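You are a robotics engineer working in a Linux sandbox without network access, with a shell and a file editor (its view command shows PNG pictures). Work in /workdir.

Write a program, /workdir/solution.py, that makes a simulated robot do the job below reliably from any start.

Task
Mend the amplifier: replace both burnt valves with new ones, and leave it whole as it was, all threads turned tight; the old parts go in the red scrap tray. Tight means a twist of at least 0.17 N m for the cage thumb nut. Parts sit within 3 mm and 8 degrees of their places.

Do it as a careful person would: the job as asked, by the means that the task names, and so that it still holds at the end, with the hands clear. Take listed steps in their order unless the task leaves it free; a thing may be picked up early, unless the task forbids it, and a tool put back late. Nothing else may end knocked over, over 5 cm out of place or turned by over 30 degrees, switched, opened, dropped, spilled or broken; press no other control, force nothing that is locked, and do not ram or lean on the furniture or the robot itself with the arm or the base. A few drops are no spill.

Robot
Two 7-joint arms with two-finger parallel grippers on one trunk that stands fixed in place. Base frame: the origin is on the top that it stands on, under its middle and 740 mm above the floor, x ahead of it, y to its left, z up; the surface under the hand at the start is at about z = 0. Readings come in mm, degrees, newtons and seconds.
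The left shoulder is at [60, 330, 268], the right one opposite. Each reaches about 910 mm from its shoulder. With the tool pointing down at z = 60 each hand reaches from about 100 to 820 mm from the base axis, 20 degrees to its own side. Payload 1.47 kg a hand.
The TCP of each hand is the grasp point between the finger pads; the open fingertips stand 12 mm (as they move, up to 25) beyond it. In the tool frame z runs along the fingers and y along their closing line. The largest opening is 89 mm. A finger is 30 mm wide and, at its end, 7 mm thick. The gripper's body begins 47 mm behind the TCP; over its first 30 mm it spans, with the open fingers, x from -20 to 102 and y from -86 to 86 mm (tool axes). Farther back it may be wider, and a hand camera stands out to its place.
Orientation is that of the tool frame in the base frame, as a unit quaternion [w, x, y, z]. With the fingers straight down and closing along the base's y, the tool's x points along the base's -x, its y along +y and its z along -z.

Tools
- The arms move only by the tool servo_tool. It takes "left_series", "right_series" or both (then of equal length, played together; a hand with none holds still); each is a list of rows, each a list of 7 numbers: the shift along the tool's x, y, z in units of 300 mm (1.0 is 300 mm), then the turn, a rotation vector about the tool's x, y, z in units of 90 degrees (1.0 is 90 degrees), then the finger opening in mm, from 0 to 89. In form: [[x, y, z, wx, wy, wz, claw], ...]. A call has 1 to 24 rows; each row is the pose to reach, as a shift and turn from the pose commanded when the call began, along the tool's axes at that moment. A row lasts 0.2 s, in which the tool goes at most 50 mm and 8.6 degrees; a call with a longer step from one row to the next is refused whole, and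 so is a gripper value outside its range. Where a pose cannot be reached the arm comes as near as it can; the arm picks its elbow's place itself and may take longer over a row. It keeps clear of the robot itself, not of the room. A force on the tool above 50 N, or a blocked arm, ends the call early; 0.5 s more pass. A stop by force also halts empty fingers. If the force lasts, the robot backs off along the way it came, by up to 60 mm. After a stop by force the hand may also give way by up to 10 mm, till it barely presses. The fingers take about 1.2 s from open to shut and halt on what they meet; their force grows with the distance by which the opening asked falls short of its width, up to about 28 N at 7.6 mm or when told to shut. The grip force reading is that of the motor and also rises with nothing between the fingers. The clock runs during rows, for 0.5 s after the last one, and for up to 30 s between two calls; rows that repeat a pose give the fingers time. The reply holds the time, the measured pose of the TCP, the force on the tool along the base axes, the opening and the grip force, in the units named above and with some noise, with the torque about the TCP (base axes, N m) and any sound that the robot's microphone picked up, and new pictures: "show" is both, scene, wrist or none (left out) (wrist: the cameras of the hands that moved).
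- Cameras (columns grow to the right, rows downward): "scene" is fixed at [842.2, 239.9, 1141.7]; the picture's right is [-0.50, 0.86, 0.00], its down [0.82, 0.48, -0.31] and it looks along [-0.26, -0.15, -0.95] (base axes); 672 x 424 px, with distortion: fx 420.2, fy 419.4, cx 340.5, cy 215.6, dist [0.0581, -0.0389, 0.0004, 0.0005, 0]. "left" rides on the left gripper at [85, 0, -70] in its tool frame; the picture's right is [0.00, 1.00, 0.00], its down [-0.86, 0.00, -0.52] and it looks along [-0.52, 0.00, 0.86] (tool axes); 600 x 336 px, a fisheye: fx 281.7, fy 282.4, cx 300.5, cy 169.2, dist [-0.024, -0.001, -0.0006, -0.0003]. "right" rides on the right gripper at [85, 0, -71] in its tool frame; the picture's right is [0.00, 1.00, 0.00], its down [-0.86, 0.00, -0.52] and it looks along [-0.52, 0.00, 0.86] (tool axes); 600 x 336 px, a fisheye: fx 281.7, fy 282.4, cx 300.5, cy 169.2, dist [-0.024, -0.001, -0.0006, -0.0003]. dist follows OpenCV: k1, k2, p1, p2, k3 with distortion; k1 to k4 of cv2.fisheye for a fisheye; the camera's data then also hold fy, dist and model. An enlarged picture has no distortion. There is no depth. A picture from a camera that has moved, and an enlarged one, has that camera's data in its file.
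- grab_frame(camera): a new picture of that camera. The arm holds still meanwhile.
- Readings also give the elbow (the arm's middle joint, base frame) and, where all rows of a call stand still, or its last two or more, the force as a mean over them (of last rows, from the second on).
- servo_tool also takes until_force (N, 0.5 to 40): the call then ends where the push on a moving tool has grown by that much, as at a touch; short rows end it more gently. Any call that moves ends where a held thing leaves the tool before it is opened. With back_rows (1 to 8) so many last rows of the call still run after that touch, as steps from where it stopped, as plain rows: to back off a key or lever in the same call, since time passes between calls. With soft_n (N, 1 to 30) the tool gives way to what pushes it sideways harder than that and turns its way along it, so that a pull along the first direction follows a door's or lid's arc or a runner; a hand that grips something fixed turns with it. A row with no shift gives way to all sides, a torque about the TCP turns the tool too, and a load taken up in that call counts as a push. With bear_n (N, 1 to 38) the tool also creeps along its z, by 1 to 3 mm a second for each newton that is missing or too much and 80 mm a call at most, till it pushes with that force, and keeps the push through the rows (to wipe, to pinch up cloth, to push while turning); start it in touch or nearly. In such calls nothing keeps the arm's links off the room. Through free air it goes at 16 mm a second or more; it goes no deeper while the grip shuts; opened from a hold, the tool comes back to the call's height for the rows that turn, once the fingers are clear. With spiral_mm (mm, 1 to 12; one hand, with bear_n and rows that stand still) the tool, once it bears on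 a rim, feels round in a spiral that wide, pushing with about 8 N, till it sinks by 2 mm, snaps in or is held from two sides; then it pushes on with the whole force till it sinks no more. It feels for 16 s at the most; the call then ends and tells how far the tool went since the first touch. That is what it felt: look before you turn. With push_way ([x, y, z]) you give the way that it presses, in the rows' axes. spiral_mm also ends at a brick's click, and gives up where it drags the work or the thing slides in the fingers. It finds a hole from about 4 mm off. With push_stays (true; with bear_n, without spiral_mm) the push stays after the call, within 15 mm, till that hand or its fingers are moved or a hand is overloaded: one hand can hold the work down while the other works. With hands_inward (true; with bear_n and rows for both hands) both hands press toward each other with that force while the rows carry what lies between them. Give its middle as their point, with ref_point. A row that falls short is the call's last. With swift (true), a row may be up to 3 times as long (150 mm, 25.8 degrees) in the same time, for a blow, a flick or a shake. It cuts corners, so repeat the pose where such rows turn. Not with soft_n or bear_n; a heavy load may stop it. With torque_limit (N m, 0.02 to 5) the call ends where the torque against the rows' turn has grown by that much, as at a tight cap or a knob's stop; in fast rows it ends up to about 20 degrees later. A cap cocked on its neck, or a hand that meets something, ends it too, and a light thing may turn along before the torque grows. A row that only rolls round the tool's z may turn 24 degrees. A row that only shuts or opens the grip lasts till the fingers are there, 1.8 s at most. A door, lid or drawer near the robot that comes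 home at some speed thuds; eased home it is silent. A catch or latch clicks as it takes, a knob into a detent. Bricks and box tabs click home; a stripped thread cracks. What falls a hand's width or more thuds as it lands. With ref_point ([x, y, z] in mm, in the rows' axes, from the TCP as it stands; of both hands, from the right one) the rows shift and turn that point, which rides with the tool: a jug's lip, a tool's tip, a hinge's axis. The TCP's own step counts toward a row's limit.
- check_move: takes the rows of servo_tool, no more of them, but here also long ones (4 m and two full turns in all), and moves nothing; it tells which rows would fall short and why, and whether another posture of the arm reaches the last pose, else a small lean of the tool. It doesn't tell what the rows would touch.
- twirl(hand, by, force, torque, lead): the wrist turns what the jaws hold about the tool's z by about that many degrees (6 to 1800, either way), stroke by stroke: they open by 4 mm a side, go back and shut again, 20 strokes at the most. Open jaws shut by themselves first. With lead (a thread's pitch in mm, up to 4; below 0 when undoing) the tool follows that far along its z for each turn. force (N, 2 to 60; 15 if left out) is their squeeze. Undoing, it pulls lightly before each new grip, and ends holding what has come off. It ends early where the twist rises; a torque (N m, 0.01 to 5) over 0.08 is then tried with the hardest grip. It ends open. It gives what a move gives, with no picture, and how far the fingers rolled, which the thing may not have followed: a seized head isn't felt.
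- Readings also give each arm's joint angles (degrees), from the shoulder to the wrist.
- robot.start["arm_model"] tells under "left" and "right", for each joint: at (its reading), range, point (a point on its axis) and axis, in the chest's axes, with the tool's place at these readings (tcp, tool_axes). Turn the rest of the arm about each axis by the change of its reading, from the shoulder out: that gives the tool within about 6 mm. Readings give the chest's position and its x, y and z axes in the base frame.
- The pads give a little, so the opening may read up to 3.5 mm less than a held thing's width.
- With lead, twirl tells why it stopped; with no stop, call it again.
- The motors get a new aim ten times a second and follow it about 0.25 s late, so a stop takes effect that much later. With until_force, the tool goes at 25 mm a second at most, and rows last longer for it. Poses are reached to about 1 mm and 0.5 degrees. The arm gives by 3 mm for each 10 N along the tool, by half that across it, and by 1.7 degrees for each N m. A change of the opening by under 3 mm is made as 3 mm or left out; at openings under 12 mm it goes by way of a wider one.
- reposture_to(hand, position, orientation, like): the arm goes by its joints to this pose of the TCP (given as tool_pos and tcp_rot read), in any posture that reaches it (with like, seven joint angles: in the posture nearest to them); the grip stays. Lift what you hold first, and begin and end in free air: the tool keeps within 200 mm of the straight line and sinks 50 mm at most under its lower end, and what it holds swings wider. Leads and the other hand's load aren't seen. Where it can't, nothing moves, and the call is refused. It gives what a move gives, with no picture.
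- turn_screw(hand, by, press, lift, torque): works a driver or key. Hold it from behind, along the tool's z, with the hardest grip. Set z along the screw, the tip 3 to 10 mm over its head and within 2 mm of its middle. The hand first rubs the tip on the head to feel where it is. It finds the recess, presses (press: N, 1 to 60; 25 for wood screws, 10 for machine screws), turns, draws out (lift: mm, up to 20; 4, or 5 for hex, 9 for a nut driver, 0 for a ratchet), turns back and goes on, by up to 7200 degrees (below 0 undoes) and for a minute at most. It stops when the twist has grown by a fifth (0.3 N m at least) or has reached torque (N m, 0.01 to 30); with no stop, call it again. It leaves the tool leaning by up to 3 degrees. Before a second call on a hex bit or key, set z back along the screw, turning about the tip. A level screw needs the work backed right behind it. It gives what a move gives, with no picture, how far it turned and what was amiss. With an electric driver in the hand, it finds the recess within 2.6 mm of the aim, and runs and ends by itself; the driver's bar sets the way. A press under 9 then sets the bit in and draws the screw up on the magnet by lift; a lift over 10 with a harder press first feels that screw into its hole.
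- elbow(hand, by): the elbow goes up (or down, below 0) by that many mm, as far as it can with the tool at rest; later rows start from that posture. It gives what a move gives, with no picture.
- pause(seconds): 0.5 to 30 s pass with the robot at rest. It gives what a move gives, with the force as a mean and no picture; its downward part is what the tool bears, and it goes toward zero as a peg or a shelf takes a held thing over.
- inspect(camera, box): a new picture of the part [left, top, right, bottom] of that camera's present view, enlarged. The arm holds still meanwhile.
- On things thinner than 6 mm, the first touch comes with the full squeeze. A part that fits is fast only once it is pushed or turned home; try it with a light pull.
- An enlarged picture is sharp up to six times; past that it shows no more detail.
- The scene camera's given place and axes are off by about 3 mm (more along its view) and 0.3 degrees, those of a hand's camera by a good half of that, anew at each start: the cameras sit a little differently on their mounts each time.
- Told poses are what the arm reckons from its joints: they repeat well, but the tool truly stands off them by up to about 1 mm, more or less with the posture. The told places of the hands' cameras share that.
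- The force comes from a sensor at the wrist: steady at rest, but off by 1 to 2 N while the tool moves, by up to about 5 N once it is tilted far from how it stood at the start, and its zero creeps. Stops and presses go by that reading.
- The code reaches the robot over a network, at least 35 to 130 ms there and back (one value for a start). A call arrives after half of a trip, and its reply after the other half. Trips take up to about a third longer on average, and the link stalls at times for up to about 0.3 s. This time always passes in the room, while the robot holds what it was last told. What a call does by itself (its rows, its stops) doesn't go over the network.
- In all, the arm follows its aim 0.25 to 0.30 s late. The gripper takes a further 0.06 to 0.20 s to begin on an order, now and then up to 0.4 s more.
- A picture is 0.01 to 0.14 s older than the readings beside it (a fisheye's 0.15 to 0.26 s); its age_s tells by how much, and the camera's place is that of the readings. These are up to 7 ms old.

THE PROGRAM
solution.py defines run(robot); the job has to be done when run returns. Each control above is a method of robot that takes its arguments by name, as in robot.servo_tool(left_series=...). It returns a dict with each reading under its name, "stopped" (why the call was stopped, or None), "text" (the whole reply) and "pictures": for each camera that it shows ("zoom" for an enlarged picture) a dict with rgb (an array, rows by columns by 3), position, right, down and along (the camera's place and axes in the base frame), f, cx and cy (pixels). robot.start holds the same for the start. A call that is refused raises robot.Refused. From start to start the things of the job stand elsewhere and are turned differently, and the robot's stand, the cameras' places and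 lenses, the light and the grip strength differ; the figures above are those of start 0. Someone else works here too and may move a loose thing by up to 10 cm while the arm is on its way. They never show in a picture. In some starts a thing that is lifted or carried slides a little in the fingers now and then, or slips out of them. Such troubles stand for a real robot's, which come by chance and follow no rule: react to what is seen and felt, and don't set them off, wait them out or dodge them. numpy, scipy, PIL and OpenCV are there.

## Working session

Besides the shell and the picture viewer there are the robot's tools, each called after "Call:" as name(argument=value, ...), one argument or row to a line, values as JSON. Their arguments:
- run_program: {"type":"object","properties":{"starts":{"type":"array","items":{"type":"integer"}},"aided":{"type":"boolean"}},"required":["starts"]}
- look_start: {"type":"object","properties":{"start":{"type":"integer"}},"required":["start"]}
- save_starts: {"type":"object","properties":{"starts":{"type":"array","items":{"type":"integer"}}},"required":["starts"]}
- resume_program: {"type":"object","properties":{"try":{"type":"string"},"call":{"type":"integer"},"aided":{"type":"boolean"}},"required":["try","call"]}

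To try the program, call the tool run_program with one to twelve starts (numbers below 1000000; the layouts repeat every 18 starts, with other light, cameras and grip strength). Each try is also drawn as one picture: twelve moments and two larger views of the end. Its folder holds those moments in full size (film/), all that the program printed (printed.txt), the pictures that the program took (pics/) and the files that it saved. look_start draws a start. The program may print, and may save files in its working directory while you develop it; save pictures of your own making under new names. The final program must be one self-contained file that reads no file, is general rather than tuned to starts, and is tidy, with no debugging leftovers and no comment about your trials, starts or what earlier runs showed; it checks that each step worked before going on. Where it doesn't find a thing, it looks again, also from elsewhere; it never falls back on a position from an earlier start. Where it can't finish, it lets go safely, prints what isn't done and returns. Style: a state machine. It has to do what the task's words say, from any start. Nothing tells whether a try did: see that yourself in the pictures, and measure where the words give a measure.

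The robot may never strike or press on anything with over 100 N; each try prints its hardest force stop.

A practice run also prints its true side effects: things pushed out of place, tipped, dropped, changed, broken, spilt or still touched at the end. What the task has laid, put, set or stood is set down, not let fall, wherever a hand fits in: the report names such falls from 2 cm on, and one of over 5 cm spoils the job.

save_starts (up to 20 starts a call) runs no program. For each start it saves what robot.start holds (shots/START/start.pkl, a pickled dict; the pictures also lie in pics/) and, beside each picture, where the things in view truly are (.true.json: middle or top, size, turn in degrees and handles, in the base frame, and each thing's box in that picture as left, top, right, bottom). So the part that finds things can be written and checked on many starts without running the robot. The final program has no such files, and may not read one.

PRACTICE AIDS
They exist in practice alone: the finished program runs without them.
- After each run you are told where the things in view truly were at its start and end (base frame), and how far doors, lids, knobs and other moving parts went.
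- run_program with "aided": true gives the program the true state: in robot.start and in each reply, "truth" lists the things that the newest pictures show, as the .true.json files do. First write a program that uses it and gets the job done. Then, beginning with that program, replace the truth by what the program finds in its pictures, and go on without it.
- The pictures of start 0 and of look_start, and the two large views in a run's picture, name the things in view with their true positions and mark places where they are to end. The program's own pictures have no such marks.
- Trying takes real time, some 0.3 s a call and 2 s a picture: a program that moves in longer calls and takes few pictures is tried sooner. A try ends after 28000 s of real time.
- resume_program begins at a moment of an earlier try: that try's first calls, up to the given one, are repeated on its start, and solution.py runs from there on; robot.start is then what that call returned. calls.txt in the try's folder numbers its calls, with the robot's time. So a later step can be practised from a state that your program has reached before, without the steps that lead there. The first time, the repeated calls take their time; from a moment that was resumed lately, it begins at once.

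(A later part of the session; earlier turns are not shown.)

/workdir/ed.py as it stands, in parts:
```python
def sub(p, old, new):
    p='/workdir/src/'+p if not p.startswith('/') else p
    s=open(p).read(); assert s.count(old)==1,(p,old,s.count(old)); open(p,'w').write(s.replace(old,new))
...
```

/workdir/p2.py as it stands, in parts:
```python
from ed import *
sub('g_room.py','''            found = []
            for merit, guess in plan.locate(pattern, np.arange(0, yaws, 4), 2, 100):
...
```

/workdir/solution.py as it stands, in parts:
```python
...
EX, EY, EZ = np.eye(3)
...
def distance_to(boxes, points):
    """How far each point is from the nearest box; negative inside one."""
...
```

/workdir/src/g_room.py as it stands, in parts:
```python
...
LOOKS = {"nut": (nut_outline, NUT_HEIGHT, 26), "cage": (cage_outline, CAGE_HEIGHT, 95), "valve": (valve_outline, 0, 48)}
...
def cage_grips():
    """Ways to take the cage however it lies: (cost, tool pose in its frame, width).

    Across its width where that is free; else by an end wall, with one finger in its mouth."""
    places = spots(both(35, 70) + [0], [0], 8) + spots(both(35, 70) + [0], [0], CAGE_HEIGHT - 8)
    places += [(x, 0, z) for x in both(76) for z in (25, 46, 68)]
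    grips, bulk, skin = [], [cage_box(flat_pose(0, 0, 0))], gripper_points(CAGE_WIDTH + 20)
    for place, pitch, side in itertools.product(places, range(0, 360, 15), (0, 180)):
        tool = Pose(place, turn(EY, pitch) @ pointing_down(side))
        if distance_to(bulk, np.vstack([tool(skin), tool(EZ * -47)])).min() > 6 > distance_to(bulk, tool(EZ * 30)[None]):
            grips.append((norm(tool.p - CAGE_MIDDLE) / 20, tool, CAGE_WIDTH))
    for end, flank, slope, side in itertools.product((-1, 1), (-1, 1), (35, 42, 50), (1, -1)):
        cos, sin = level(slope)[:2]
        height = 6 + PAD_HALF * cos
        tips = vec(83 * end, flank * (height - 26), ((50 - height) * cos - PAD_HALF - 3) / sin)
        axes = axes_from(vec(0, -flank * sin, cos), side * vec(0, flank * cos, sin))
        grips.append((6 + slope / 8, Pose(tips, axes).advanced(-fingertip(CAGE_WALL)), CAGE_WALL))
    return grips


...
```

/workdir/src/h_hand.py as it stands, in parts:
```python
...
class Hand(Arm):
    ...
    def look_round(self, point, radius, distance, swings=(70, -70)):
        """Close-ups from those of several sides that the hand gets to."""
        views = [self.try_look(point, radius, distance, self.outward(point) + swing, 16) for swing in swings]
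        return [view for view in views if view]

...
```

```bash
cd /workdir && sed -n 1,320p src/h_hand.py
```

```text
# ---------------------------------------------------------------- a hand that knows the room

NUT_GRIP, CAGE_GRIP, VALVE_GRIP = 27.5, 85.0, 32.0
STRIPE_SIDES = (55, -55, 70, -70, 90, -90, 120, -120)
LOW_FLIGHT, ROLL, WIDE_GAPE, NARROW_GAPE = 110.0, 21.0, 46.0, 39.0
TIGHT = 0.26
SIDESTEPS = ring(90, 8, 25) + ring(70, 8, 90)
ELBOW_UP = (0, -20, 0, 90, 0, 100, 0)
Entry = collections.namedtuple("Entry", "on_rim gone_in force spacing")
ENTRIES = {"valve": Entry(14, 10.8, 7, 1.5), "nut": Entry(11, 8.5, 6, 1.2), "cage": Entry(13, 7, 3, 1.8)}
PROBES = np.array(ring(0, 1, 0) + ring(-1, 6, 0) + ring(0, 1, 0) + ring(-2, 9, 0))


def from_above(pose, height, side):
    """The tool on a part's axis at that height, its camera turned by side from the part's x."""
    return pose * Pose(EZ * height, pointing_down(side))


def by_the_edge(pose, reach):
    """The tool over a nut, with the pads reaching only so far past its middle along its x."""
    return from_above(pose.moved(pose.R[:, 0] * (reach - PAD_HALF)), NUT_GRIP, 180)


def nut_grips(nut):
    """Ways to take a loose nut from above: (cost, tool pose). By a wall the pads are set off and the tool leans."""
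    footing, grips = nut * NUT_ON_RIM.inverse() if on_edge(nut) else nut, []
    for side, offset, lean in itertools.product(range(0, 360, 15), (0, 8, -8, 11, -11, 14, -14), (0, 8, -8, 16, -16)):
        tips = level(side) * offset + EZ * (NUT_GRIP - fingertip(NUT_WIDTH) + PAD_HALF * math.radians(abs(lean)))
        askew = abs(wrap(side, 180)) if on_edge(nut) else 0
        grips.append(((offset / 5) ** 2 + (lean / 6) ** 2 + askew / 15,
                      footing * Pose(tips, pointing_down(side, lean)).advanced(-fingertip(NUT_WIDTH))))
    return grips


def leans(pose):
    return angle_between(pose.R[:, 2], EZ) > 4


def rolled_for(hold):
    """The turn about a held valve's axis that brings the hand to the side of its x."""
    return flat_pose(0, 0, -heading(hold.R.T @ vec(0.3, 0, -1)))


class Hand(Arm):
    """An arm that finds its way round the things, looks at them, takes them and lets them go."""

    def __init__(self, link, side, room):
        super().__init__(link, side)
        self.room, self.other, self.calibrations = room, None, 0
        self.home = Pose((420, 380 if side == "left" else -380, 360), pointing_down(0))
        self.home_joints = self.chain.solve(self.home, ELBOW_UP, upright=True)

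    # ---- finding ways

    def outward(self, point):
        return heading(point - self.chain.shoulder)

    def span(self, point):
        return norm((point - self.chain.shoulder)[:2])

    def easiest(self, point, sides):
        """The camera's headings, those first that leave the wrist most room."""
        return sorted(sides, key=lambda side: abs(wrap(side - self.outward(point))))

    def skin(self, claw):
        if self.load:
            return np.vstack([gripper_points(self.load.width), self.load.points(self.load.hold)])
        return gripper_points(claw)

    def load_boxes(self):
        return [self.load.box(self.pose * self.load.hold)] if self.load else []

    def obstacles(self):
        """What the forearm, and what the upper arm, could run into."""
        room = self.room
        return room.boxes_above(LOW_FLIGHT - 5), [leaflet_ridge(room.leaflet)] if room.leaflet else []

    def reaches(self, *poses):
        """Whether the tool gets from its home through these poses with the wrist off its stop."""
        start, joints, obstacles = self.home, self.home_joints, self.obstacles()
        for pose in poses:
            course = self.course(pose, start, joints, obstacles)
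            if course is None or abs(course[1][6]) > self.chain.high[6] - 12:
                return False
            start, joints = pose, course[1]
        return True

    def is_clear(self, poses, skin):
        """Whether a way keeps off the things, the other arm and whatever else lies on the table."""
        poses = [a.toward(b, share) for a, b in zip(poses, poses[1:]) for share in (0, 0.33, 0.67)] + poses[-1:]
        world = np.array([pose(skin) for pose in poses])
        other = self.other.shape() + self.other.load_boxes()
        gaps = np.minimum(self.room.clearance(poses, skin), distance_to(other, world).min(1))
        heights = world[..., 2].min(1)
        gap, height = 22.0, LOW_FLIGHT
        for end in (0, -1):
            away = np.linalg.norm((world - world[end])[..., :2], axis=-1).max(1)
            gap = np.minimum(gap, gaps[end] - 2 + 0.2 * away)
            height = np.minimum(height, heights[end] - 10 + np.maximum(0, away - 60))
        return bool(np.all((gaps >= gap) & (heights >= height)))

    def way_to(self, goal, skin):
        """The poses on a clear way to the goal, straight or over the things; or None.

        The way home may begin with a step aside."""
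        obstacles = self.obstacles()
        detours = [[]] + [[self.aim.moved(step)] for step in SIDESTEPS if goal is self.home]
        for detour, height in itertools.product(detours, (0, 150, 200, 250, 300, 370)):
            ends = (detour or [self.aim]) + [goal]
            raised = [pose.moved(EZ * (height - pose.p[2])) for pose in ends if pose.p[2] < height - 10]
            if height and not raised:
                continue
            poses, joints = [self.aim], self.joints
            for station in detour + raised + [goal]:
                course = self.course(station, poses[-1], joints, obstacles)
                if course is None:
                    break
                poses, joints = poses + course[0] + course[0][-1:], course[1]
            else:
                if self.is_clear(poses, skin):
                    return poses
        return None

    # ---- moving

    def try_flight(self, goal, claw=None):
        """Goes to the goal through free air, slowly where it sinks low. Tells whether there was a way."""
        claw = self.claw if claw is None or self.load else claw
        if max(self.aim.gap(goal)) < 0.5 and claw == self.claw:
            return True
        skin = self.skin(max(claw, self.claw))
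        poses = self.way_to(goal, skin)
        if poses is None:
            return False
        rows = []
        for a, b in zip(poses, poses[1:] + poses[-1:]):
            sinks = b.p[2] < a.p[2] - 5 and b(skin)[:, 2].min() < LOW_FLIGHT - 10
            rows += self.line(a, b, claw, 16 if sinks else 50, 25)
        ending = self.upright_joints(goal)
        leg = 5 if ending is not None and self.arm_room(ending, self.obstacles())[1] < 45 else 24
        for first in range(0, len(rows), leg):
            self.check_free(self.play(rows[first:first + leg], swift=True))
            self.raise_elbow()
        if max(self.pose.gap(goal)) > 3:
            self.aim = self.pose
            self.move(goal, rest=1)
        return max(self.pose.gap(goal)) < 4

    def fly(self, goal, claw=None):
        if not (self.try_flight(goal, claw) or self.try_flight(self.home, claw) and self.try_flight(goal, claw)):
            raise Setback(f"the {self.side} hand finds no way to {goal.p.round()}")

    def upright_joints(self, pose):
        return self.chain.solve(pose, np.r_[ELBOW_UP[:3], self.joints[3:]], upright=True)

    def raise_elbow(self):
        """Brings an elbow that has swung aside back on top, if the tool has room to sway meanwhile."""
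        joints = self.joints
        if self.chain.swivel(joints) < 12 and abs(joints[2]) < 60:
            return
        upright = self.upright_joints(self.aim)
        if upright is None or abs(upright[6]) > self.chain.high[6] - 4:
            return
        sway = [self.chain.forward(between)[0] for between in np.linspace(joints, upright, 9)]
        if self.is_clear(sway, self.skin(self.claw)):
            self.check_free(self.reposture(upright))

    def go_home(self):
        if max(self.aim.gap(self.home)) > 3:
            self.fly(self.home, 89)

    def check_free(self, stopped):
        """Makes sure that a move has met nothing."""
        self.check_load()
        if not stopped and norm(self.force) > 15:
            self.go(self.pose)
            stopped = "it presses on something"
        if stopped:
            raise Setback(f"the {self.side} hand was stopped: {stopped}")

    def move(self, *poses, **options):
        """A straight move that is to meet nothing."""
        self.check_free(self.go(*poses, **options))

    def feel(self, goal, force, step=5.0):
        """A slow straight move. Tells whether it met something."""
        stopped = self.go(goal, step=step, until_force=force)
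        self.check_load()
        return bool(stopped)

    def push_down(self, limit, lowest, idle_twist=None):
        """Pushes down in short steps to a snap, that force or that height, trimming out the arm's sideways give.

        Given the twist that the wrist reads in free air, it also turns the way that a key leads the load."""
        line, snaps = self.pose, self.link.snaps
        for _ in range(14):
            here, force = self.pose, self.force
            if self.link.snaps > snaps or force[2] > limit or here.p[2] < lowest:
                break
            if idle_twist is not None:
                line = Pose(line.p, turn(EZ, np.clip(30 * (self.torque[2] - idle_twist), -2, 2)) @ line.R)
            trim = (line.p - here.p + 0.15 * force) * (1, 1, 0)
            if self.go(Pose(self.aim.p + trim - 3.5 * EZ, line.R @ here.R.T @ self.aim.R), rest=1):
                break
        self.go(Pose((*line.p[:2], self.pose.p[2]), line.R), step=5)
        self.check_load()

    def line_up(self, goal):
        """Goes to the goal exactly."""
        self.move(goal, step=25)
        self.settle(goal)

    def wind_up(self, direction):
        """Rolls the wrist to the end from which it can turn furthest that way, and returns how far that is."""
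        back, forth = self.roll_room()
        self.play(self.rolls(self.aim, (back + 6) if direction > 0 else (forth - 6), self.claw))
        return direction * (forth - back - 12)

    def wrench(self, idle_twist):
        """Rolls on in small steps until the nut is tight, and returns the twist that it bears; or None.

        It goes by plain steps, since the wrist springs back after a stop."""
        twists = [0.0, 0.0]
        while len(twists) < 40 and self.roll_room()[1] > 10:
            self.play(self.rolls(self.aim, 3, self.claw))
            twists.append(self.torque[2] - idle_twist)
            if np.mean(twists[-3:]) >= TIGHT:
                return np.mean(twists[-3:])
            if len(twists) > 10 and np.mean(np.abs(twists[-8:])) < 0.05:
                break
        return None

    def draw_back(self, distance):
        """Backs off along the tool's axis, or straight up where that way is barred."""
        back = self.aim.advanced(-distance)
        if not self.course(back, self.aim, self.joints) or self.feel(back, 20 if self.load else 6, 10):
            self.feel(self.aim.moved(EZ * distance), 20, 10)

    def withdraw(self):
        """Draws back from whatever the fingers are close to."""
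        self.grip(self.claw if self.load else max(self.claw, min(89, self.opening + 8)), rest=1)
        near = self.room.amplifier and self.room.clearance([self.aim], self.skin(self.claw))[0] < 25
        if near or norm(self.aim.p - self.other.aim.p) < 200:
            self.draw_back(60)
        self.check_load()

    # ---- looking

    def try_look(self, point, radius, distance, side=None, slant=18.0):
        """A close-up of the point from about that side, with the tool leaning outward if it is far; or None."""
        outward = self.outward(point)
        side = outward if side is None else side
        for further, swing, lean in itertools.product((0, 70), (0, 35, -35, 70, -70), (0, 15, 30)):
            axes = turn(level(outward - 90), lean) @ pointing_down(side + swing)
            goal = self.camera.vantage(point, axes, distance + further, slant)
            if self.room.clearance([goal], self.skin(89))[0] > 12 and self.try_flight(goal, 89):
                view = self.camera.close_up(point, radius)
                view.screens += self.load_boxes() + self.other.load_boxes()
                return view
        return None

    def look(self, point, radius, distance, side=None, slant=18.0):
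        view = self.try_look(point, radius, distance, side, slant)
        if view is None:
            raise Setback(f"the {self.side} camera gets no view of {point.round()}")
        return view

    def look_round(self, point, radius, distance, swings=(70, -70)):
        """Close-ups from those of several sides that the hand gets to."""
        views = [self.try_look(point, radius, distance, self.outward(point) + swing, 16) for swing in swings]
        return [view for view in views if view]

    def calibrate(self, outline, pose, height, radius, distance):
        """Finds how far the camera sits off its told place, and returns the views that this took."""
        point, side = pose(EZ * height), self.outward(pose.p) + (0, 40, -40)[self.calibrations % 3]
        self.calibrations += 1
        views = [self.look(point, radius, distance, side + swing, slant)
                 for swing, slant in ((-90, 32), (90, 32), (90, 6))]
        error = mount_error(views, outline, pose, height)
        if error is None:
            raise Setback(f"the {self.side} camera's views do not agree")
        self.camera.error = error
        return [view.placed(view.pose.moved(view.tool.R @ error)) for view in views]

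    def sight(self, part, pose, slack):
        """The part's pose as the camera sees it from here, or None if it is not about there."""
        outline, middle, radius = LOOKS[part.kind]
        view = self.camera.close_up(pose(EZ * middle), radius + 4)
        screens = self.room.boxes(part) if part.kind == "valve" else ()
        fit = fit_outline([view], outline, pose, slack, screens)
        return fit.pose if fit.support > 0.45 else None

    def has_in_view(self, part):
        rim = part.pose(ring(9, 8, LOOKS[part.kind][1]))
        return not hidden_by(self.room.boxes(part), (self.pose * self.camera.mount).p, rim).any()

    def see_loose(self, part, near, swings=(70, -70)):
        """The pose of a part that lies about at that place of a floor, from close views; or None."""
        room = self.room
        outline, middle, radius = LOOKS[part.kind]
        views = self.look_round(near(EZ * max(middle, 18)), radius + 47, 230, swings)
        if not views:
            return None
        floor, screens = near.p[2], room.boxes(part)
        if part.kind == "nut":
            return fit_loose_nut(views, near, screens)
        if part.kind == "cage":
            return self.see_loose_cage(views, near(EZ * 40))
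        base = Plan(views, near.p, 40, 2.0, room.part_boxes(part)).locate(base_pattern(floor), [0])[0][1].p + EZ * floor
        pose = fit_loose_valve(views, base, screens)
        if pose is None and norm(base - near.p) > 10:
            pose = fit_loose_valve(views, near.p, screens)
        if pose is None or looks_burnt(views, pose) != (part in room.burnt):
            return None
        if abs(pose.R[2, 2]) > 0.15:
            return pose
        return flat_pose(*pose(EZ * VALVE_BASE)[:2], heading(pose.R[:, 2])) * resting_valve(-2, floor)

    def see_loose_cage(self, views, middle):
        """The cage's pose from these views and from slanting ones across its corners; or None."""
```

```bash
cd /workdir && python3 - <<'E'
from ed import *
sub('g_room.py', """        if distance_to(bulk, np.vstack([tool(skin), tool(EZ * -47)])).min() > 6 > distance_to(bulk, tool(EZ * 30)[None]):
""", """        hand_gap = distance_to(bulk, np.vstack([tool(skin), tool(EZ * -47)])).min()
        if hand_gap > 6 > distance_to(bulk, tool(EZ * 30)[None])[0]:
""")
sub('h_hand.py', """        room = self.room
        outline, middle, radius = LOOKS[part.kind]
        views = self.look_round(near(EZ * max(middle, 18))""", """        room, (_, middle, radius) = self.room, LOOKS[part.kind]
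        views = self.look_round(near(EZ * max(middle, 18))""")
E
./mk.sh && awk 'length>120{print FILENAME": "FNR}' solution.py; export OMP_NUM_THREADS=1; python3 mock.py 3 | tail -1; python3 m9.py 2,3,0 2>&1 | tail -2 | cut -c1-200; cp solution.py old/solution_clean_d.py
```

```text
3 OK sim 512s calls 232+1 cpu 10s roll_away fetch_part[614, 174] fetch_part[386, -54] fetch_part[458, 306] report []
2,3,0 [427. -18.] -153 OK 3s rescue_cage plan_drag drag_cager[ 427. -138.]-123 rescue_cage(r,2) pass_cage stand_cage fit_cage []
```

Call:
run_program(
  starts=[194,195,196,197,198,199,200,201,202,203],
)

```text
start 194: the program ran to its end; ended at 713 s after 368 calls; force stops 0; side effects: none; picture: runs/054_start194/film.png
truly, at the start (base frame, mm): amplifier chassis middle [617.0, 23.0, 77.0], turned 74.0 degrees; valve cage middle [611.0, 25.0, 96.0], turned 74.0 degrees; new valve middle [573.0, -300.0, 15.0], turned -1.0 degrees; new valve middle [631.0, -416.0, 15.0], turned -92.0 degrees; cage thumb nut middle [593.0, -41.0, 149.0], turned 74.0 degrees; cage thumb nut middle [629.0, 90.0, 149.0], turned 74.0 degrees; burnt valve middle [604.0, 0.0, 84.0], turned 74.0 degrees; burnt valve middle [618.0, 50.0, 84.0], turned 74.0 degrees; red scrap tray top [622.0, 369.0, 3.0], turned 58.0 degrees; amplifier leaflet middle [269.0, 104.0, 133.0], turned 92.0 degrees; orange jack plug middle [364.0, 396.0, 16.0], turned 0.0 degrees; blue jack plug middle [324.0, 396.0, 16.0], turned 178.0 degrees
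truly, at the end (base frame, mm): amplifier chassis middle [617.0, 23.0, 77.0], turned 74.0 degrees; valve cage middle [612.0, 25.0, 96.0], turned 74.0 degrees; new valve middle [619.0, 49.0, 84.0], turned 74.0 degrees; new valve middle [605.0, -1.0, 84.0], turned 74.0 degrees; cage thumb nut middle [593.0, -41.0, 149.0], turned -99.0 degrees; cage thumb nut middle [629.0, 90.0, 149.0], turned -108.0 degrees; burnt valve middle [622.0, 363.0, 19.0], turned 133.0 degrees; burnt valve middle [574.0, 395.0, 19.0], turned -47.0 degrees; red scrap tray top [622.0, 369.0, 3.0], turned 58.0 degrees; orange jack plug middle [398.0, 396.0, 16.0], turned 1.0 degrees; orange jack plug middle [364.0, 396.0, 16.0], turned 0.0 degrees; blue jack plug middle [324.0, 396.0, 16.0], turned 178.0 degrees; blue jack plug middle [290.0, 396.0, 16.0], turned 1.0 degrees; orange patch cord middle [381.0, 514.0, 12.0]; green band t-shirt middle [462.0, -594.0, 46.0], its own corners (two of the hem, then the upper outer ends) [[363.0, -551.0, 2.0], [395.0, -569.0, 1.0], [365.0, -633.0, 30.0], [365.0, -619.0, 4.0]], the middle of its top edge [520.0, -615.0, 79.0], 13% lying open; pink jack plug middle [250.0, 396.0, 16.0], turned 178.0 degrees
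A thumb nut is turned tight with 0.37 N m.
A thumb nut is turned tight with 0.29 N m.
The amplifier is mended.

start 195: the program ran to its end; ended at 723 s after 387 calls; force stops 0; side effects: none; picture: runs/054_start195/film.png
truly, at the start (base frame, mm): amplifier chassis middle [653.0, 92.0, 77.0], turned 85.0 degrees; valve cage middle [647.0, 93.0, 96.0], turned 85.0 degrees; new valve middle [601.0, -313.0, 54.0], turned 95.0 degrees; new valve middle [480.0, -233.0, 15.0], turned -79.0 degrees; cage thumb nut middle [641.0, 25.0, 149.0], turned 85.0 degrees; cage thumb nut middle [653.0, 161.0, 149.0], turned 85.0 degrees; burnt valve middle [644.0, 67.0, 84.0], turned 85.0 degrees; burnt valve middle [649.0, 119.0, 84.0], turned 85.0 degrees; red scrap tray top [589.0, 417.0, 3.0], turned 85.0 degrees; amplifier leaflet middle [219.0, 76.0, 133.0], turned 94.0 degrees; orange jack plug middle [348.0, 446.0, 16.0], turned 1.0 degrees; orange jack plug middle [314.0, 446.0, 16.0], turned 0.0 degrees; blue jack plug middle [274.0, 446.0, 16.0], turned 178.0 degrees; blue jack plug middle [240.0, 446.0, 16.0], turned 1.0 degrees; red scrap tray middle [589.0, 417.0, 15.0], turned 85.0 degrees
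truly, at the end (base frame, mm): amplifier chassis middle [653.0, 92.0, 77.0], turned 85.0 degrees; valve cage middle [646.0, 93.0, 96.0], turned 85.0 degrees; new valve middle [650.0, 119.0, 84.0], turned 85.0 degrees; new valve middle [645.0, 67.0, 84.0], turned 85.0 degrees; cage thumb nut middle [641.0, 25.0, 149.0], turned -95.0 degrees; cage thumb nut middle [653.0, 161.0, 149.0], turned -108.0 degrees; burnt valve middle [533.0, 421.0, 19.0], turned 139.0 degrees; burnt valve middle [598.0, 420.0, 19.0], turned -51.0 degrees; red scrap tray top [589.0, 417.0, 3.0], turned 85.0 degrees; green band t-shirt middle [412.0, -544.0, 46.0], its own corners (two of the hem, then the upper outer ends) [[313.0, -501.0, 2.0], [345.0, -519.0, 1.0], [315.0, -583.0, 30.0], [315.0, -569.0, 4.0]], the middle of its top edge [470.0, -565.0, 79.0], 13% lying open; orange jack plug middle [348.0, 446.0, 16.0], turned 1.0 degrees; orange jack plug middle [314.0, 446.0, 16.0], turned 0.0 degrees; blue jack plug middle [274.0, 446.0, 16.0], turned 178.0 degrees; red scrap tray middle [589.0, 417.0, 15.0], turned 85.0 degrees; blue jack plug middle [240.0, 446.0, 16.0], turned 1.0 degrees; valve block middle [597.0, -276.0, 12.0], turned 95.0 degrees
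undo_nut: the thumb nut has slipped out of the left hand
A thumb nut is turned tight with 0.37 N m.
A thumb nut is turned tight with 0.31 N m.
The amplifier is mended.

start 196: the program ran to its end; ended at 702 s after 382 calls; force stops 0; side effects: none; picture: runs/054_start196/film.png
truly, at the start (base frame, mm): amplifier chassis middle [597.0, 65.0, 77.0], turned 113.0 degrees; valve cage middle [591.0, 62.0, 96.0], turned 113.0 degrees; new valve middle [572.0, -324.0, 15.0], turned 81.0 degrees; new valve middle [634.0, -165.0, 15.0], turned 178.0 degrees; cage thumb nut middle [618.0, 0.0, 149.0], turned 113.0 degrees; cage thumb nut middle [564.0, 124.0, 149.0], turned 113.0 degrees; burnt valve middle [602.0, 38.0, 84.0], turned 113.0 degrees; burnt valve middle [581.0, 86.0, 84.0], turned 113.0 degrees; red scrap tray top [557.0, 385.0, 3.0], turned 88.0 degrees; amplifier leaflet middle [234.0, 44.0, 133.0], turned 101.0 degrees; valve block middle [580.0, -230.0, 12.0], turned 90.0 degrees
truly, at the end (base frame, mm): amplifier chassis middle [597.0, 64.0, 77.0], turned 113.0 degrees; valve cage middle [591.0, 62.0, 96.0], turned 114.0 degrees; new valve middle [581.0, 86.0, 84.0], turned 113.0 degrees; new valve middle [602.0, 38.0, 84.0], turned 113.0 degrees; cage thumb nut middle [619.0, -1.0, 148.0], turned -33.0 degrees; cage thumb nut middle [564.0, 124.0, 149.0], turned -67.0 degrees; burnt valve middle [567.0, 385.0, 18.0], turned -44.0 degrees; burnt valve middle [509.0, 385.0, 19.0], turned -29.0 degrees; red scrap tray top [557.0, 385.0, 3.0], turned 88.0 degrees; green band t-shirt middle [412.0, -544.0, 46.0], its own corners (two of the hem, then the upper outer ends) [[313.0, -501.0, 2.0], [345.0, -519.0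, 1.0], [315.0, -583.0, 30.0], [315.0, -569.0, 4.0]], the middle of its top edge [470.0, -565.0, 79.0], 13% lying open; orange jack plug middle [348.0, 446.0, 16.0], turned 1.0 degrees; orange jack plug middle [314.0, 446.0, 16.0], turned 0.0 degrees; red scrap tray middle [557.0, 385.0, 15.0], turned 88.0 degrees; blue jack plug middle [274.0, 446.0, 16.0], turned 178.0 degrees; blue jack plug middle [240.0, 446.0, 16.0], turned 1.0 degrees; orange patch cord middle [331.0, 564.0, 12.0]
A thumb nut is turned tight with 0.38 N m.
A thumb nut is turned tight with 0.37 N m.
The amplifier is mended.

start 197: the program ran to its end; ended at 766 s after 404 calls; force stops 0; side effects: none; picture: runs/054_start197/film.png
truly, at the start (base frame, mm): amplifier chassis middle [658.0, 166.0, 77.0], turned 92.0 degrees; valve cage middle [651.0, 166.0, 96.0], turned 92.0 degrees; new valve middle [578.0, -137.0, 15.0], turned -7.0 degrees; new valve middle [690.0, -87.0, 15.0], turned -8.0 degrees; cage thumb nut middle [653.0, 98.0, 149.0], turned 92.0 degrees; cage thumb nut middle [649.0, 234.0, 149.0], turned 92.0 degrees; burnt valve middle [652.0, 140.0, 84.0], turned 92.0 degrees; burnt valve middle [650.0, 192.0, 84.0], turned 92.0 degrees; red scrap tray top [674.0, 464.0, 3.0], turned 98.0 degrees; green band t-shirt middle [461.0, -444.0, 46.0], its own corners (two of the hem, then the upper outer ends) [[363.0, -401.0, 2.0], [395.0, -420.0, 1.0], [365.0, -484.0, 30.0], [365.0, -469.0, 4.0]], the middle of its top edge [520.0, -465.0, 79.0], 13% lying open; amplifier leaflet middle [278.0, 229.0, 133.0], turned 96.0 degrees; valve block middle [630.0, -130.0, 12.0], turned 90.0 degrees
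truly, at the end (base frame, mm): amplifier chassis middle [658.0, 166.0, 77.0], turned 92.0 degrees; valve cage middle [652.0, 167.0, 96.0], turned 92.0 degrees; new valve middle [652.0, 140.0, 84.0], turned 92.0 degrees; new valve middle [651.0, 192.0, 84.0], turned 92.0 degrees; cage thumb nut middle [653.0, 98.0, 149.0], turned -69.0 degrees; cage thumb nut middle [649.0, 234.0, 149.0], turned -99.0 degrees; burnt valve middle [727.0, 446.0, 19.0], turned 144.0 degrees; burnt valve middle [644.0, 460.0, 19.0], turned 128.0 degrees; red scrap tray top [674.0, 464.0, 3.0], turned 98.0 degrees; green band t-shirt middle [461.0, -444.0, 46.0], its own corners (two of the hem, then the upper outer ends) [[363.0, -401.0, 2.0], [395.0, -420.0, 1.0], [365.0, -484.0, 30.0], [365.0, -469.0, 4.0]], the middle of its top edge [520.0, -465.0, 79.0], 13% lying open; amplifier leaflet middle [278.0, 229.0, 133.0], turned 96.0 degrees; orange jack plug middle [398.0, 546.0, 16.0], turned 1.0 degrees; orange jack plug middle [364.0, 546.0, 16.0], turned 0.0 degrees; blue jack plug middle [324.0, 546.0, 16.0], turned 178.0 degrees; blue jack plug middle [290.0, 546.0, 16.0], turned 1.0 degrees; pink jack plug middle [250.0, 546.0, 16.0], turned 178.0 degrees
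A thumb nut is turned tight with 0.33 N m.
A thumb nut is turned tight with 0.39 N m.
The amplifier is mended.

start 198: the program ran to its end; ended at 682 s after 337 calls; force stops 0; side effects: none; picture: runs/054_start198/film.png
truly, at the start (base frame, mm): amplifier chassis middle [532.0, 168.0, 77.0], turned 88.0 degrees; valve cage middle [525.0, 169.0, 96.0], turned 88.0 degrees; new valve middle [510.0, -165.0, 16.0], turned -17.0 degrees; new valve middle [666.0, -52.0, 15.0], turned 9.0 degrees; cage thumb nut middle [523.0, 101.0, 149.0], turned 88.0 degrees; cage thumb nut middle [527.0, 237.0, 149.0], turned 88.0 degrees; burnt valve middle [524.0, 143.0, 84.0], turned 88.0 degrees; burnt valve middle [526.0, 195.0, 84.0], turned 88.0 degrees; red scrap tray top [653.0, 496.0, 3.0], turned 113.0 degrees; amplifier leaflet middle [263.0, 140.0, 133.0], turned 81.0 degrees; green band t-shirt middle [461.0, -444.0, 46.0], its own corners (two of the hem, then the upper outer ends) [[363.0, -401.0, 2.0], [395.0, -420.0, 1.0], [365.0, -484.0, 30.0], [365.0, -469.0, 4.0]], the middle of its top edge [520.0, -465.0, 79.0], 13% lying open
truly, at the end (base frame, mm): amplifier chassis middle [532.0, 168.0, 77.0], turned 88.0 degrees; valve cage middle [525.0, 169.0, 96.0], turned 88.0 degrees; new valve middle [527.0, 195.0, 84.0], turned 88.0 degrees; cage thumb nut middle [523.0, 101.0, 149.0], turned -71.0 degrees; cage thumb nut middle [527.0, 237.0, 149.0], turned -97.0 degrees; burnt valve middle [591.0, 462.0, 18.0], turned 26.0 degrees; burnt valve middle [653.0, 509.0, 19.0], turned -50.0 degrees; red scrap tray top [653.0, 496.0, 3.0], turned 113.0 degrees; green band t-shirt middle [461.0, -444.0, 46.0], its own corners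 (two of the hem, then the upper outer ends) [[363.0, -401.0, 2.0], [395.0, -420.0, 1.0], [365.0, -484.0, 30.0], [365.0, -469.0, 4.0]], the middle of its top edge [520.0, -465.0, 79.0], 13% lying open; orange jack plug middle [398.0, 546.0, 16.0], turned 1.0 degrees; orange jack plug middle [364.0, 546.0, 16.0], turned 0.0 degrees; blue jack plug middle [324.0, 546.0, 16.0], turned 178.0 degrees; amplifier leaflet middle [263.0, 140.0, 133.0], turned 81.0 degrees; blue jack plug middle [290.0, 546.0, 16.0], turned 1.0 degrees; pink jack plug middle [250.0, 546.0, 16.0], turned 178.0 degrees; pink jack plug middle [216.0, 546.0, 16.0], turned 1.0 degrees
A thumb nut is turned tight with 0.32 N m.
A thumb nut is turned tight with 0.28 N m.
The amplifier is mended.

start 199: the program ran to its end; ended at 732 s after 394 calls; force stops 0; side effects: none; picture: runs/054_start199/film.png
truly, at the start (base frame, mm): amplifier chassis middle [621.0, 130.0, 77.0], turned 58.0 degrees; valve cage middle [615.0, 133.0, 96.0], turned 58.0 degrees; new valve middle [673.0, -112.0, 15.0], turned 22.0 degrees; new valve middle [691.0, -235.0, 15.0], turned -13.0 degrees; cage thumb nut middle [579.0, 76.0, 149.0], turned 58.0 degrees; cage thumb nut middle [651.0, 191.0, 149.0], turned 58.0 degrees; burnt valve middle [601.0, 111.0, 84.0], turned 58.0 degrees; burnt valve middle [629.0, 155.0, 84.0], turned 58.0 degrees; red scrap tray top [689.0, 432.0, 3.0], turned 85.0 degrees; amplifier leaflet middle [281.0, 25.0, 133.0], turned 95.0 degrees
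truly, at the end (base frame, mm): amplifier chassis middle [621.0, 130.0, 77.0], turned 58.0 degrees; valve cage middle [615.0, 133.0, 96.0], turned 58.0 degrees; new valve middle [602.0, 111.0, 84.0], turned 58.0 degrees; new valve middle [630.0, 155.0, 84.0], turned 58.0 degrees; cage thumb nut middle [579.0, 76.0, 149.0], turned -98.0 degrees; cage thumb nut middle [651.0, 191.0, 149.0], turned -103.0 degrees; burnt valve middle [632.0, 434.0, 19.0], turned -55.0 degrees; burnt valve middle [700.0, 432.0, 19.0], turned 134.0 degrees; red scrap tray top [689.0, 432.0, 3.0], turned 85.0 degrees; green band t-shirt middle [461.0, -494.0, 46.0], its own corners (two of the hem, then the upper outer ends) [[363.0, -451.0, 2.0], [395.0, -470.0, 1.0], [365.0, -534.0, 30.0], [365.0, -519.0, 4.0]], the middle of its top edge [520.0, -515.0, 79.0], 13% lying open; orange jack plug middle [398.0, 496.0, 16.0], turned 1.0 degrees; orange jack plug middle [364.0, 496.0, 16.0], turned 0.0 degrees; blue jack plug middle [324.0, 496.0, 16.0], turned 178.0 degrees; blue jack plug middle [290.0, 496.0, 16.0], turned 1.0 degrees; pink jack plug middle [250.0, 496.0, 16.0], turned 178.0 degrees; pink jack plug middle [216.0, 496.0, 16.0], turned 1.0 degrees
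A thumb nut is turned tight with 0.35 N m.
A thumb nut is turned tight with 0.26 N m.
The amplifier is mended.

start 200: the program ran to its end; ended at 1869 s after 1157 calls; force stops 0; side effects: none; picture: runs/054_start200/film.png
truly, at the start (base frame, mm): amplifier chassis middle [568.0, 88.0, 77.0], turned 102.0 degrees; valve cage middle [562.0, 87.0, 96.0], turned 102.0 degrees; new valve middle [523.0, -355.0, 16.0], turned 41.0 degrees; new valve middle [583.0, -237.0, 54.0], turned 80.0 degrees; cage thumb nut middle [576.0, 21.0, 149.0], turned 102.0 degrees; cage thumb nut middle [548.0, 154.0, 149.0], turned 102.0 degrees; burnt valve middle [568.0, 62.0, 84.0], turned 102.0 degrees; burnt valve middle [557.0, 113.0, 84.0], turned 102.0 degrees; red scrap tray top [575.0, 415.0, 3.0], turned 71.0 degrees; amplifier leaflet middle [213.0, -21.0, 133.0], turned 93.0 degrees; valve block middle [576.0, -274.0, 12.0], turned 80.0 degrees
truly, at the end (base frame, mm): amplifier chassis middle [568.0, 89.0, 77.0], turned 102.0 degrees; valve cage middle [562.0, 87.0, 96.0], turned 102.0 degrees; new valve middle [523.0, -355.0, 16.0], turned 41.0 degrees; new valve middle [583.0, -237.0, 54.0], turned 80.0 degrees; cage thumb nut middle [135.0, 323.0, 12.0], turned 174.0 degrees; cage thumb nut middle [377.0, 188.0, 6.0], turned 118.0 degrees; burnt valve middle [568.0, 62.0, 84.0], turned 102.0 degrees; burnt valve middle [557.0, 113.0, 84.0], turned 102.0 degrees; red scrap tray top [575.0, 415.0, 3.0], turned 71.0 degrees; green band t-shirt middle [412.0, -544.0, 46.0], its own corners (two of the hem, then the upper outer ends) [[313.0, -501.0, 2.0], [345.0, -519.0, 1.0], [315.0, -583.0, 30.0], [315.0, -569.0, 4.0]], the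 middle of its top edge [470.0, -565.0, 79.0], 13% lying open; orange jack plug middle [348.0, 446.0, 16.0], turned 1.0 degrees; orange jack plug middle [314.0, 446.0, 16.0], turned 0.0 degrees; blue jack plug middle [274.0, 446.0, 16.0], turned 178.0 degrees; red scrap tray middle [575.0, 415.0, 15.0], turned 71.0 degrees; blue jack plug middle [240.0, 446.0, 16.0], turned 1.0 degrees; valve block middle [576.0, -274.0, 12.0], turned 80.0 degrees
undo_nut: the thumb nut has slipped out of the left hand
park: the thumb nut has slipped out of the left hand
search_table: the thumb nut is not found
search_table: the thumb nut is not found
search_table: the thumb nut is not found
search_table: the thumb nut is not found
search_table: the thumb nut is not found
lift_part: the left fingers shut to 0 mm on the thumb nut
search_table: the thumb nut is not found
Not done: thumb nut (loose), thumb nut (missing), cage (fitted), burnt valve (fitted), burnt valve (fitted), new valve (missing), new valve (missing)

start 201: the program ran to its end; ended at 593 s after 308 calls; force stops 0; side effects: none; picture: runs/054_start201/film.png
truly, at the start (base frame, mm): amplifier chassis middle [495.0, 59.0, 77.0], turned 112.0 degrees; valve cage middle [489.0, 57.0, 96.0], turned 112.0 degrees; new valve middle [608.0, -277.0, 54.0], turned 85.0 degrees; new valve middle [517.0, -187.0, 16.0], turned -98.0 degrees; cage thumb nut middle [514.0, -6.0, 149.0], turned 112.0 degrees; cage thumb nut middle [464.0, 120.0, 149.0], turned 112.0 degrees; burnt valve middle [498.0, 33.0, 84.0], turned 112.0 degrees; burnt valve middle [479.0, 81.0, 84.0], turned 112.0 degrees; red scrap tray top [615.0, 391.0, 3.0], turned 94.0 degrees; amplifier leaflet middle [217.0, -19.0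, 133.0], turned 86.0 degrees; valve block middle [611.0, -240.0, 12.0], turned 85.0 degrees; orange jack plug middle [348.0, 446.0, 16.0], turned 1.0 degrees; orange jack plug middle [314.0, 446.0, 16.0], turned 0.0 degrees
truly, at the end (base frame, mm): amplifier chassis middle [495.0, 59.0, 77.0], turned 112.0 degrees; valve cage middle [489.0, 57.0, 96.0], turned 111.0 degrees; new valve middle [480.0, 81.0, 84.0], turned 112.0 degrees; new valve middle [499.0, 33.0, 84.0], turned 112.0 degrees; cage thumb nut middle [514.0, -6.0, 149.0], turned -60.0 degrees; cage thumb nut middle [464.0, 120.0, 149.0], turned -71.0 degrees; burnt valve middle [622.0, 352.0, 19.0], turned 117.0 degrees; burnt valve middle [625.0, 400.0, 18.0], turned -52.0 degrees; red scrap tray top [615.0, 391.0, 3.0], turned 94.0 degrees; green band t-shirt middle [411.0, -544.0, 46.0], its own corners (two of the hem, then the upper outer ends) [[313.0, -501.0, 2.0], [345.0, -520.0, 1.0], [315.0, -584.0, 30.0], [315.0, -569.0, 4.0]], the middle of its top edge [470.0, -565.0, 79.0], 13% lying open; orange jack plug middle [348.0, 446.0, 16.0], turned 1.0 degrees; orange jack plug middle [314.0, 446.0, 16.0], turned 0.0 degrees; blue jack plug middle [274.0, 446.0, 16.0], turned 178.0 degrees; blue jack plug middle [240.0, 446.0, 16.0], turned 1.0 degrees; red scrap tray middle [615.0, 391.0, 15.0], turned 94.0 degrees; orange patch cord middle [331.0, 564.0, 12.0]
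A thumb nut is turned tight with 0.35 N m.
A thumb nut is turned tight with 0.32 N m.
The amplifier is mended.

start 202: the program ran to its end; ended at 641 s after 320 calls; force stops 0; side effects: none; picture: runs/054_start202/film.png
truly, at the start (base frame, mm): amplifier chassis middle [502.0, 38.0, 77.0], turned 85.0 degrees; valve cage middle [495.0, 39.0, 96.0], turned 85.0 degrees; new valve middle [685.0, -267.0, 15.0], turned 175.0 degrees; new valve middle [624.0, -250.0, 54.0], turned 87.0 degrees; cage thumb nut middle [489.0, -29.0, 149.0], turned 85.0 degrees; cage thumb nut middle [502.0, 107.0, 149.0], turned 85.0 degrees; burnt valve middle [493.0, 13.0, 84.0], turned 85.0 degrees; burnt valve middle [498.0, 65.0, 84.0], turned 85.0 degrees; red scrap tray top [609.0, 380.0, 3.0], turned 96.0 degrees; amplifier leaflet middle [281.0, -77.0, 133.0], turned 92.0 degrees
truly, at the end (base frame, mm): amplifier chassis middle [502.0, 38.0, 77.0], turned 85.0 degrees; valve cage middle [496.0, 38.0, 96.0], turned 85.0 degrees; new valve middle [493.0, 13.0, 84.0], turned 85.0 degrees; new valve middle [498.0, 65.0, 84.0], turned 85.0 degrees; cage thumb nut middle [489.0, -29.0, 148.0], turned -82.0 degrees; cage thumb nut middle [502.0, 107.0, 149.0], turned -70.0 degrees; burnt valve middle [670.0, 377.0, 18.0], turned 171.0 degrees; burnt valve middle [586.0, 378.0, 19.0], turned 122.0 degrees; red scrap tray top [609.0, 380.0, 3.0], turned 96.0 degrees; orange jack plug middle [398.0, 396.0, 16.0], turned 1.0 degrees; orange jack plug middle [364.0, 396.0, 16.0], turned 0.0 degrees; blue jack plug middle [324.0, 396.0, 16.0], turned 178.0 degrees; blue jack plug middle [290.0, 396.0, 16.0], turned 1.0 degrees; orange patch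 cord middle [381.0, 514.0, 12.0]; green band t-shirt middle [462.0, -594.0, 46.0], its own corners (two of the hem, then the upper outer ends) [[363.0, -551.0, 2.0], [395.0, -569.0, 1.0], [365.0, -633.0, 30.0], [365.0, -619.0, 4.0]], the middle of its top edge [520.0, -615.0, 79.0], 13% lying open; pink jack plug middle [250.0, 396.0, 16.0], turned 178.0 degrees
A thumb nut is turned tight with 0.38 N m.
A thumb nut is turned tight with 0.39 N m.
The amplifier is mended.

start 203: the program ran to its end; ended at 643 s after 333 calls; force stops 0; side effects: none; picture: runs/054_start203/film.png
truly, at the start (base frame, mm): amplifier chassis middle [569.0, 65.0, 77.0], turned 66.0 degrees; valve cage middle [564.0, 68.0, 96.0], turned 66.0 degrees; new valve middle [580.0, -267.0, 54.0], turned 90.0 degrees; new valve middle [634.0, -248.0, 16.0], turned 161.0 degrees; cage thumb nut middle [535.0, 6.0, 149.0], turned 66.0 degrees; cage thumb nut middle [592.0, 130.0, 149.0], turned 66.0 degrees; burnt valve middle [553.0, 44.0, 84.0], turned 66.0 degrees; burnt valve middle [574.0, 92.0, 84.0], turned 66.0 degrees; red scrap tray top [589.0, 374.0, 3.0], turned 79.0 degrees; amplifier leaflet middle [236.0, 110.0, 133.0], turned 92.0 degrees; orange jack plug middle [348.0, 446.0, 16.0], turned 1.0 degrees; orange jack plug middle [314.0, 446.0, 16.0], turned 0.0 degrees; blue jack plug middle [274.0, 446.0, 16.0], turned 178.0 degrees; blue jack plug middle [240.0, 446.0, 16.0], turned 1.0 degrees; pink jack plug middle [200.0, 446.0, 16.0], turned 178.0 degrees
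truly, at the end (base frame, mm): amplifier chassis middle [569.0, 65.0, 77.0], turned 66.0 degrees; valve cage middle [564.0, 68.0, 96.0], turned 66.0 degrees; new valve middle [575.0, 91.0, 84.0], turned 66.0 degrees; new valve middle [553.0, 44.0, 84.0], turned 66.0 degrees; cage thumb nut middle [535.0, 6.0, 149.0], turned -127.0 degrees; cage thumb nut middle [592.0, 130.0, 149.0], turned -112.0 degrees; burnt valve middle [604.0, 338.0, 19.0], turned 92.0 degrees; burnt valve middle [570.0, 369.0, 19.0], turned 117.0 degrees; red scrap tray top [589.0, 374.0, 3.0], turned 79.0 degrees; green band t-shirt middle [412.0, -544.0, 46.0], its own corners (two of the hem, then the upper outer ends) [[313.0, -501.0, 2.0], [345.0, -519.0, 1.0], [315.0, -583.0, 30.0], [315.0, -569.0, 4.0]], the middle of its top edge [470.0, -565.0, 79.0], 13% lying open; orange jack plug middle [348.0, 446.0, 16.0], turned 1.0 degrees; orange jack plug middle [314.0, 446.0, 16.0], turned 0.0 degrees; blue jack plug middle [274.0, 446.0, 16.0], turned 178.0 degrees; red scrap tray middle [589.0, 374.0, 15.0], turned 79.0 degrees; blue jack plug middle [240.0, 446.0, 16.0], turned 1.0 degrees; orange patch cord middle [331.0, 564.0, 12.0]
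A thumb nut is turned tight with 0.39 N m.
A thumb nut is turned tight with 0.31 N m.
The amplifier is mended.
```

```bash
cd /workdir; cmp solution.py old/solution_clean_d.py && echo same; ls runs/054_start198 runs/054_start198/film; ls runs/054_start200/pics | wc -l; cat cpk.py; cat t51.py | head -40; head -5 runs/054_start200/calls.txt | cut -c1-300
```

```text
same
runs/054_start198:
calls.txt
film
film.png
pics
printed.txt
solution.py

runs/054_start198/film:
00_0s.png
01_20s.png
02_52s.png
03_104s.png
04_133s.png
05_169s.png
06_211s.png
07_269s.png
08_334s.png
09_465s.png
10_578s.png
11_682s.png
956
# cpk.py out cols size run:call ... : montage of a clean run's pictures
import sys; from t51 import *
out,cols,size=sys.argv[1],int(sys.argv[2]),int(sys.argv[3]); ims=[]
for a in sys.argv[4:]:
    run,ns=a.split(':')
    for n in ns.split(','):
        im=cv(run,int(n)).rgb[:,:,::-1]; im=cv2.resize(im,(size,int(size*im.shape[0]/im.shape[1])),interpolation=cv2.INTER_AREA)
        cv2.putText(im,f'{run[-3:]}:{n}',(3,14),0,.45,(0,255,0),1); ims.append(im)
grid(out,ims,cols)
from lab import *
from PIL import Image
def cv(run,n):
    calls=[int(l.split()[0]) for l in open(f'runs/{run}/calls.txt') if 'inspect' in l or 'grab' in l]; b=sorted(glob.glob(f'runs/{run}/pics/*.png'),key=lambda f:int(os.path.basename(f).split('_')[0]))[3:][calls.index(n)][:-4]; j=json.load(open(b+'.json')); j['rgb']=np.asarray(Image.open(b+'.png').convert('RGB')); return View(j)
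if __name__=='__main__':
  A=flat_pose(651.2,166,92)
  ims=[]
  for n in (94,123,144):
    v=cv('036_start161',n)
    f=fit_outline([v],amplifier_outline(False),A,[2,2,0,0,0,1],[],fine=0.8)
    print(n,v.pose.p,round(f.support,2),f.pose.p.round(1),round(f.pose.yaw,1))
    ims.append(draw(v,amplifier_outline(False),f.pose))
  ims=[cv2.resize(i,(440,440)) for i in ims]
  ims+=[cv2.resize(cv('036_start164',n).rgb[:,:,::-1],(440,440)) for n in (283,312,314)]
  grid('v/a2.png',ims,3)
def greys(run):
    out={}
    for c in ('left','right','scene'):
        j=json.load(open(f'runs/{run}/pics/000_{c}.json')); j['rgb']=np.asarray(Image.open(f'runs/{run}/pics/000_{c}.png').convert('RGB')); out[c]=View(j).table_grey()
    return out
def aim_at(V,z):
    return np.mean([v.pose.p+v.pose.R[:,2]*(z-v.pose.p[2])/v.pose.R[2,2] for v in V],0)
def meet(V):
    M=[np.eye(3)-np.outer(v.pose.R[:,2],v.pose.R[:,2]) for v in V]
    return np.linalg.solve(sum(M),sum(m@v.pose.p for m,v in zip(M,V)))
def meet(V,d=230):
    return np.mean([v.pose.p+d*(math.sin(math.radians(16))*unit(v.pose.R[:,2]*(1,1,0))-math.cos(math.radians(16))*EZ) for v in V],0)
def view2(run,n):
    v=view(run,n); d=rec(run,n); e=d.get('error',{}).get(d['camera'])
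    return v if e is None or v.tool is None else v.placed(v.pose.moved(v.tool.R@e))
1 3.1 s servo_tool
2 4.8 s reposture_to
3 7.9 s servo_tool
4 10.0 s servo_tool
5 10.1 s inspect
```

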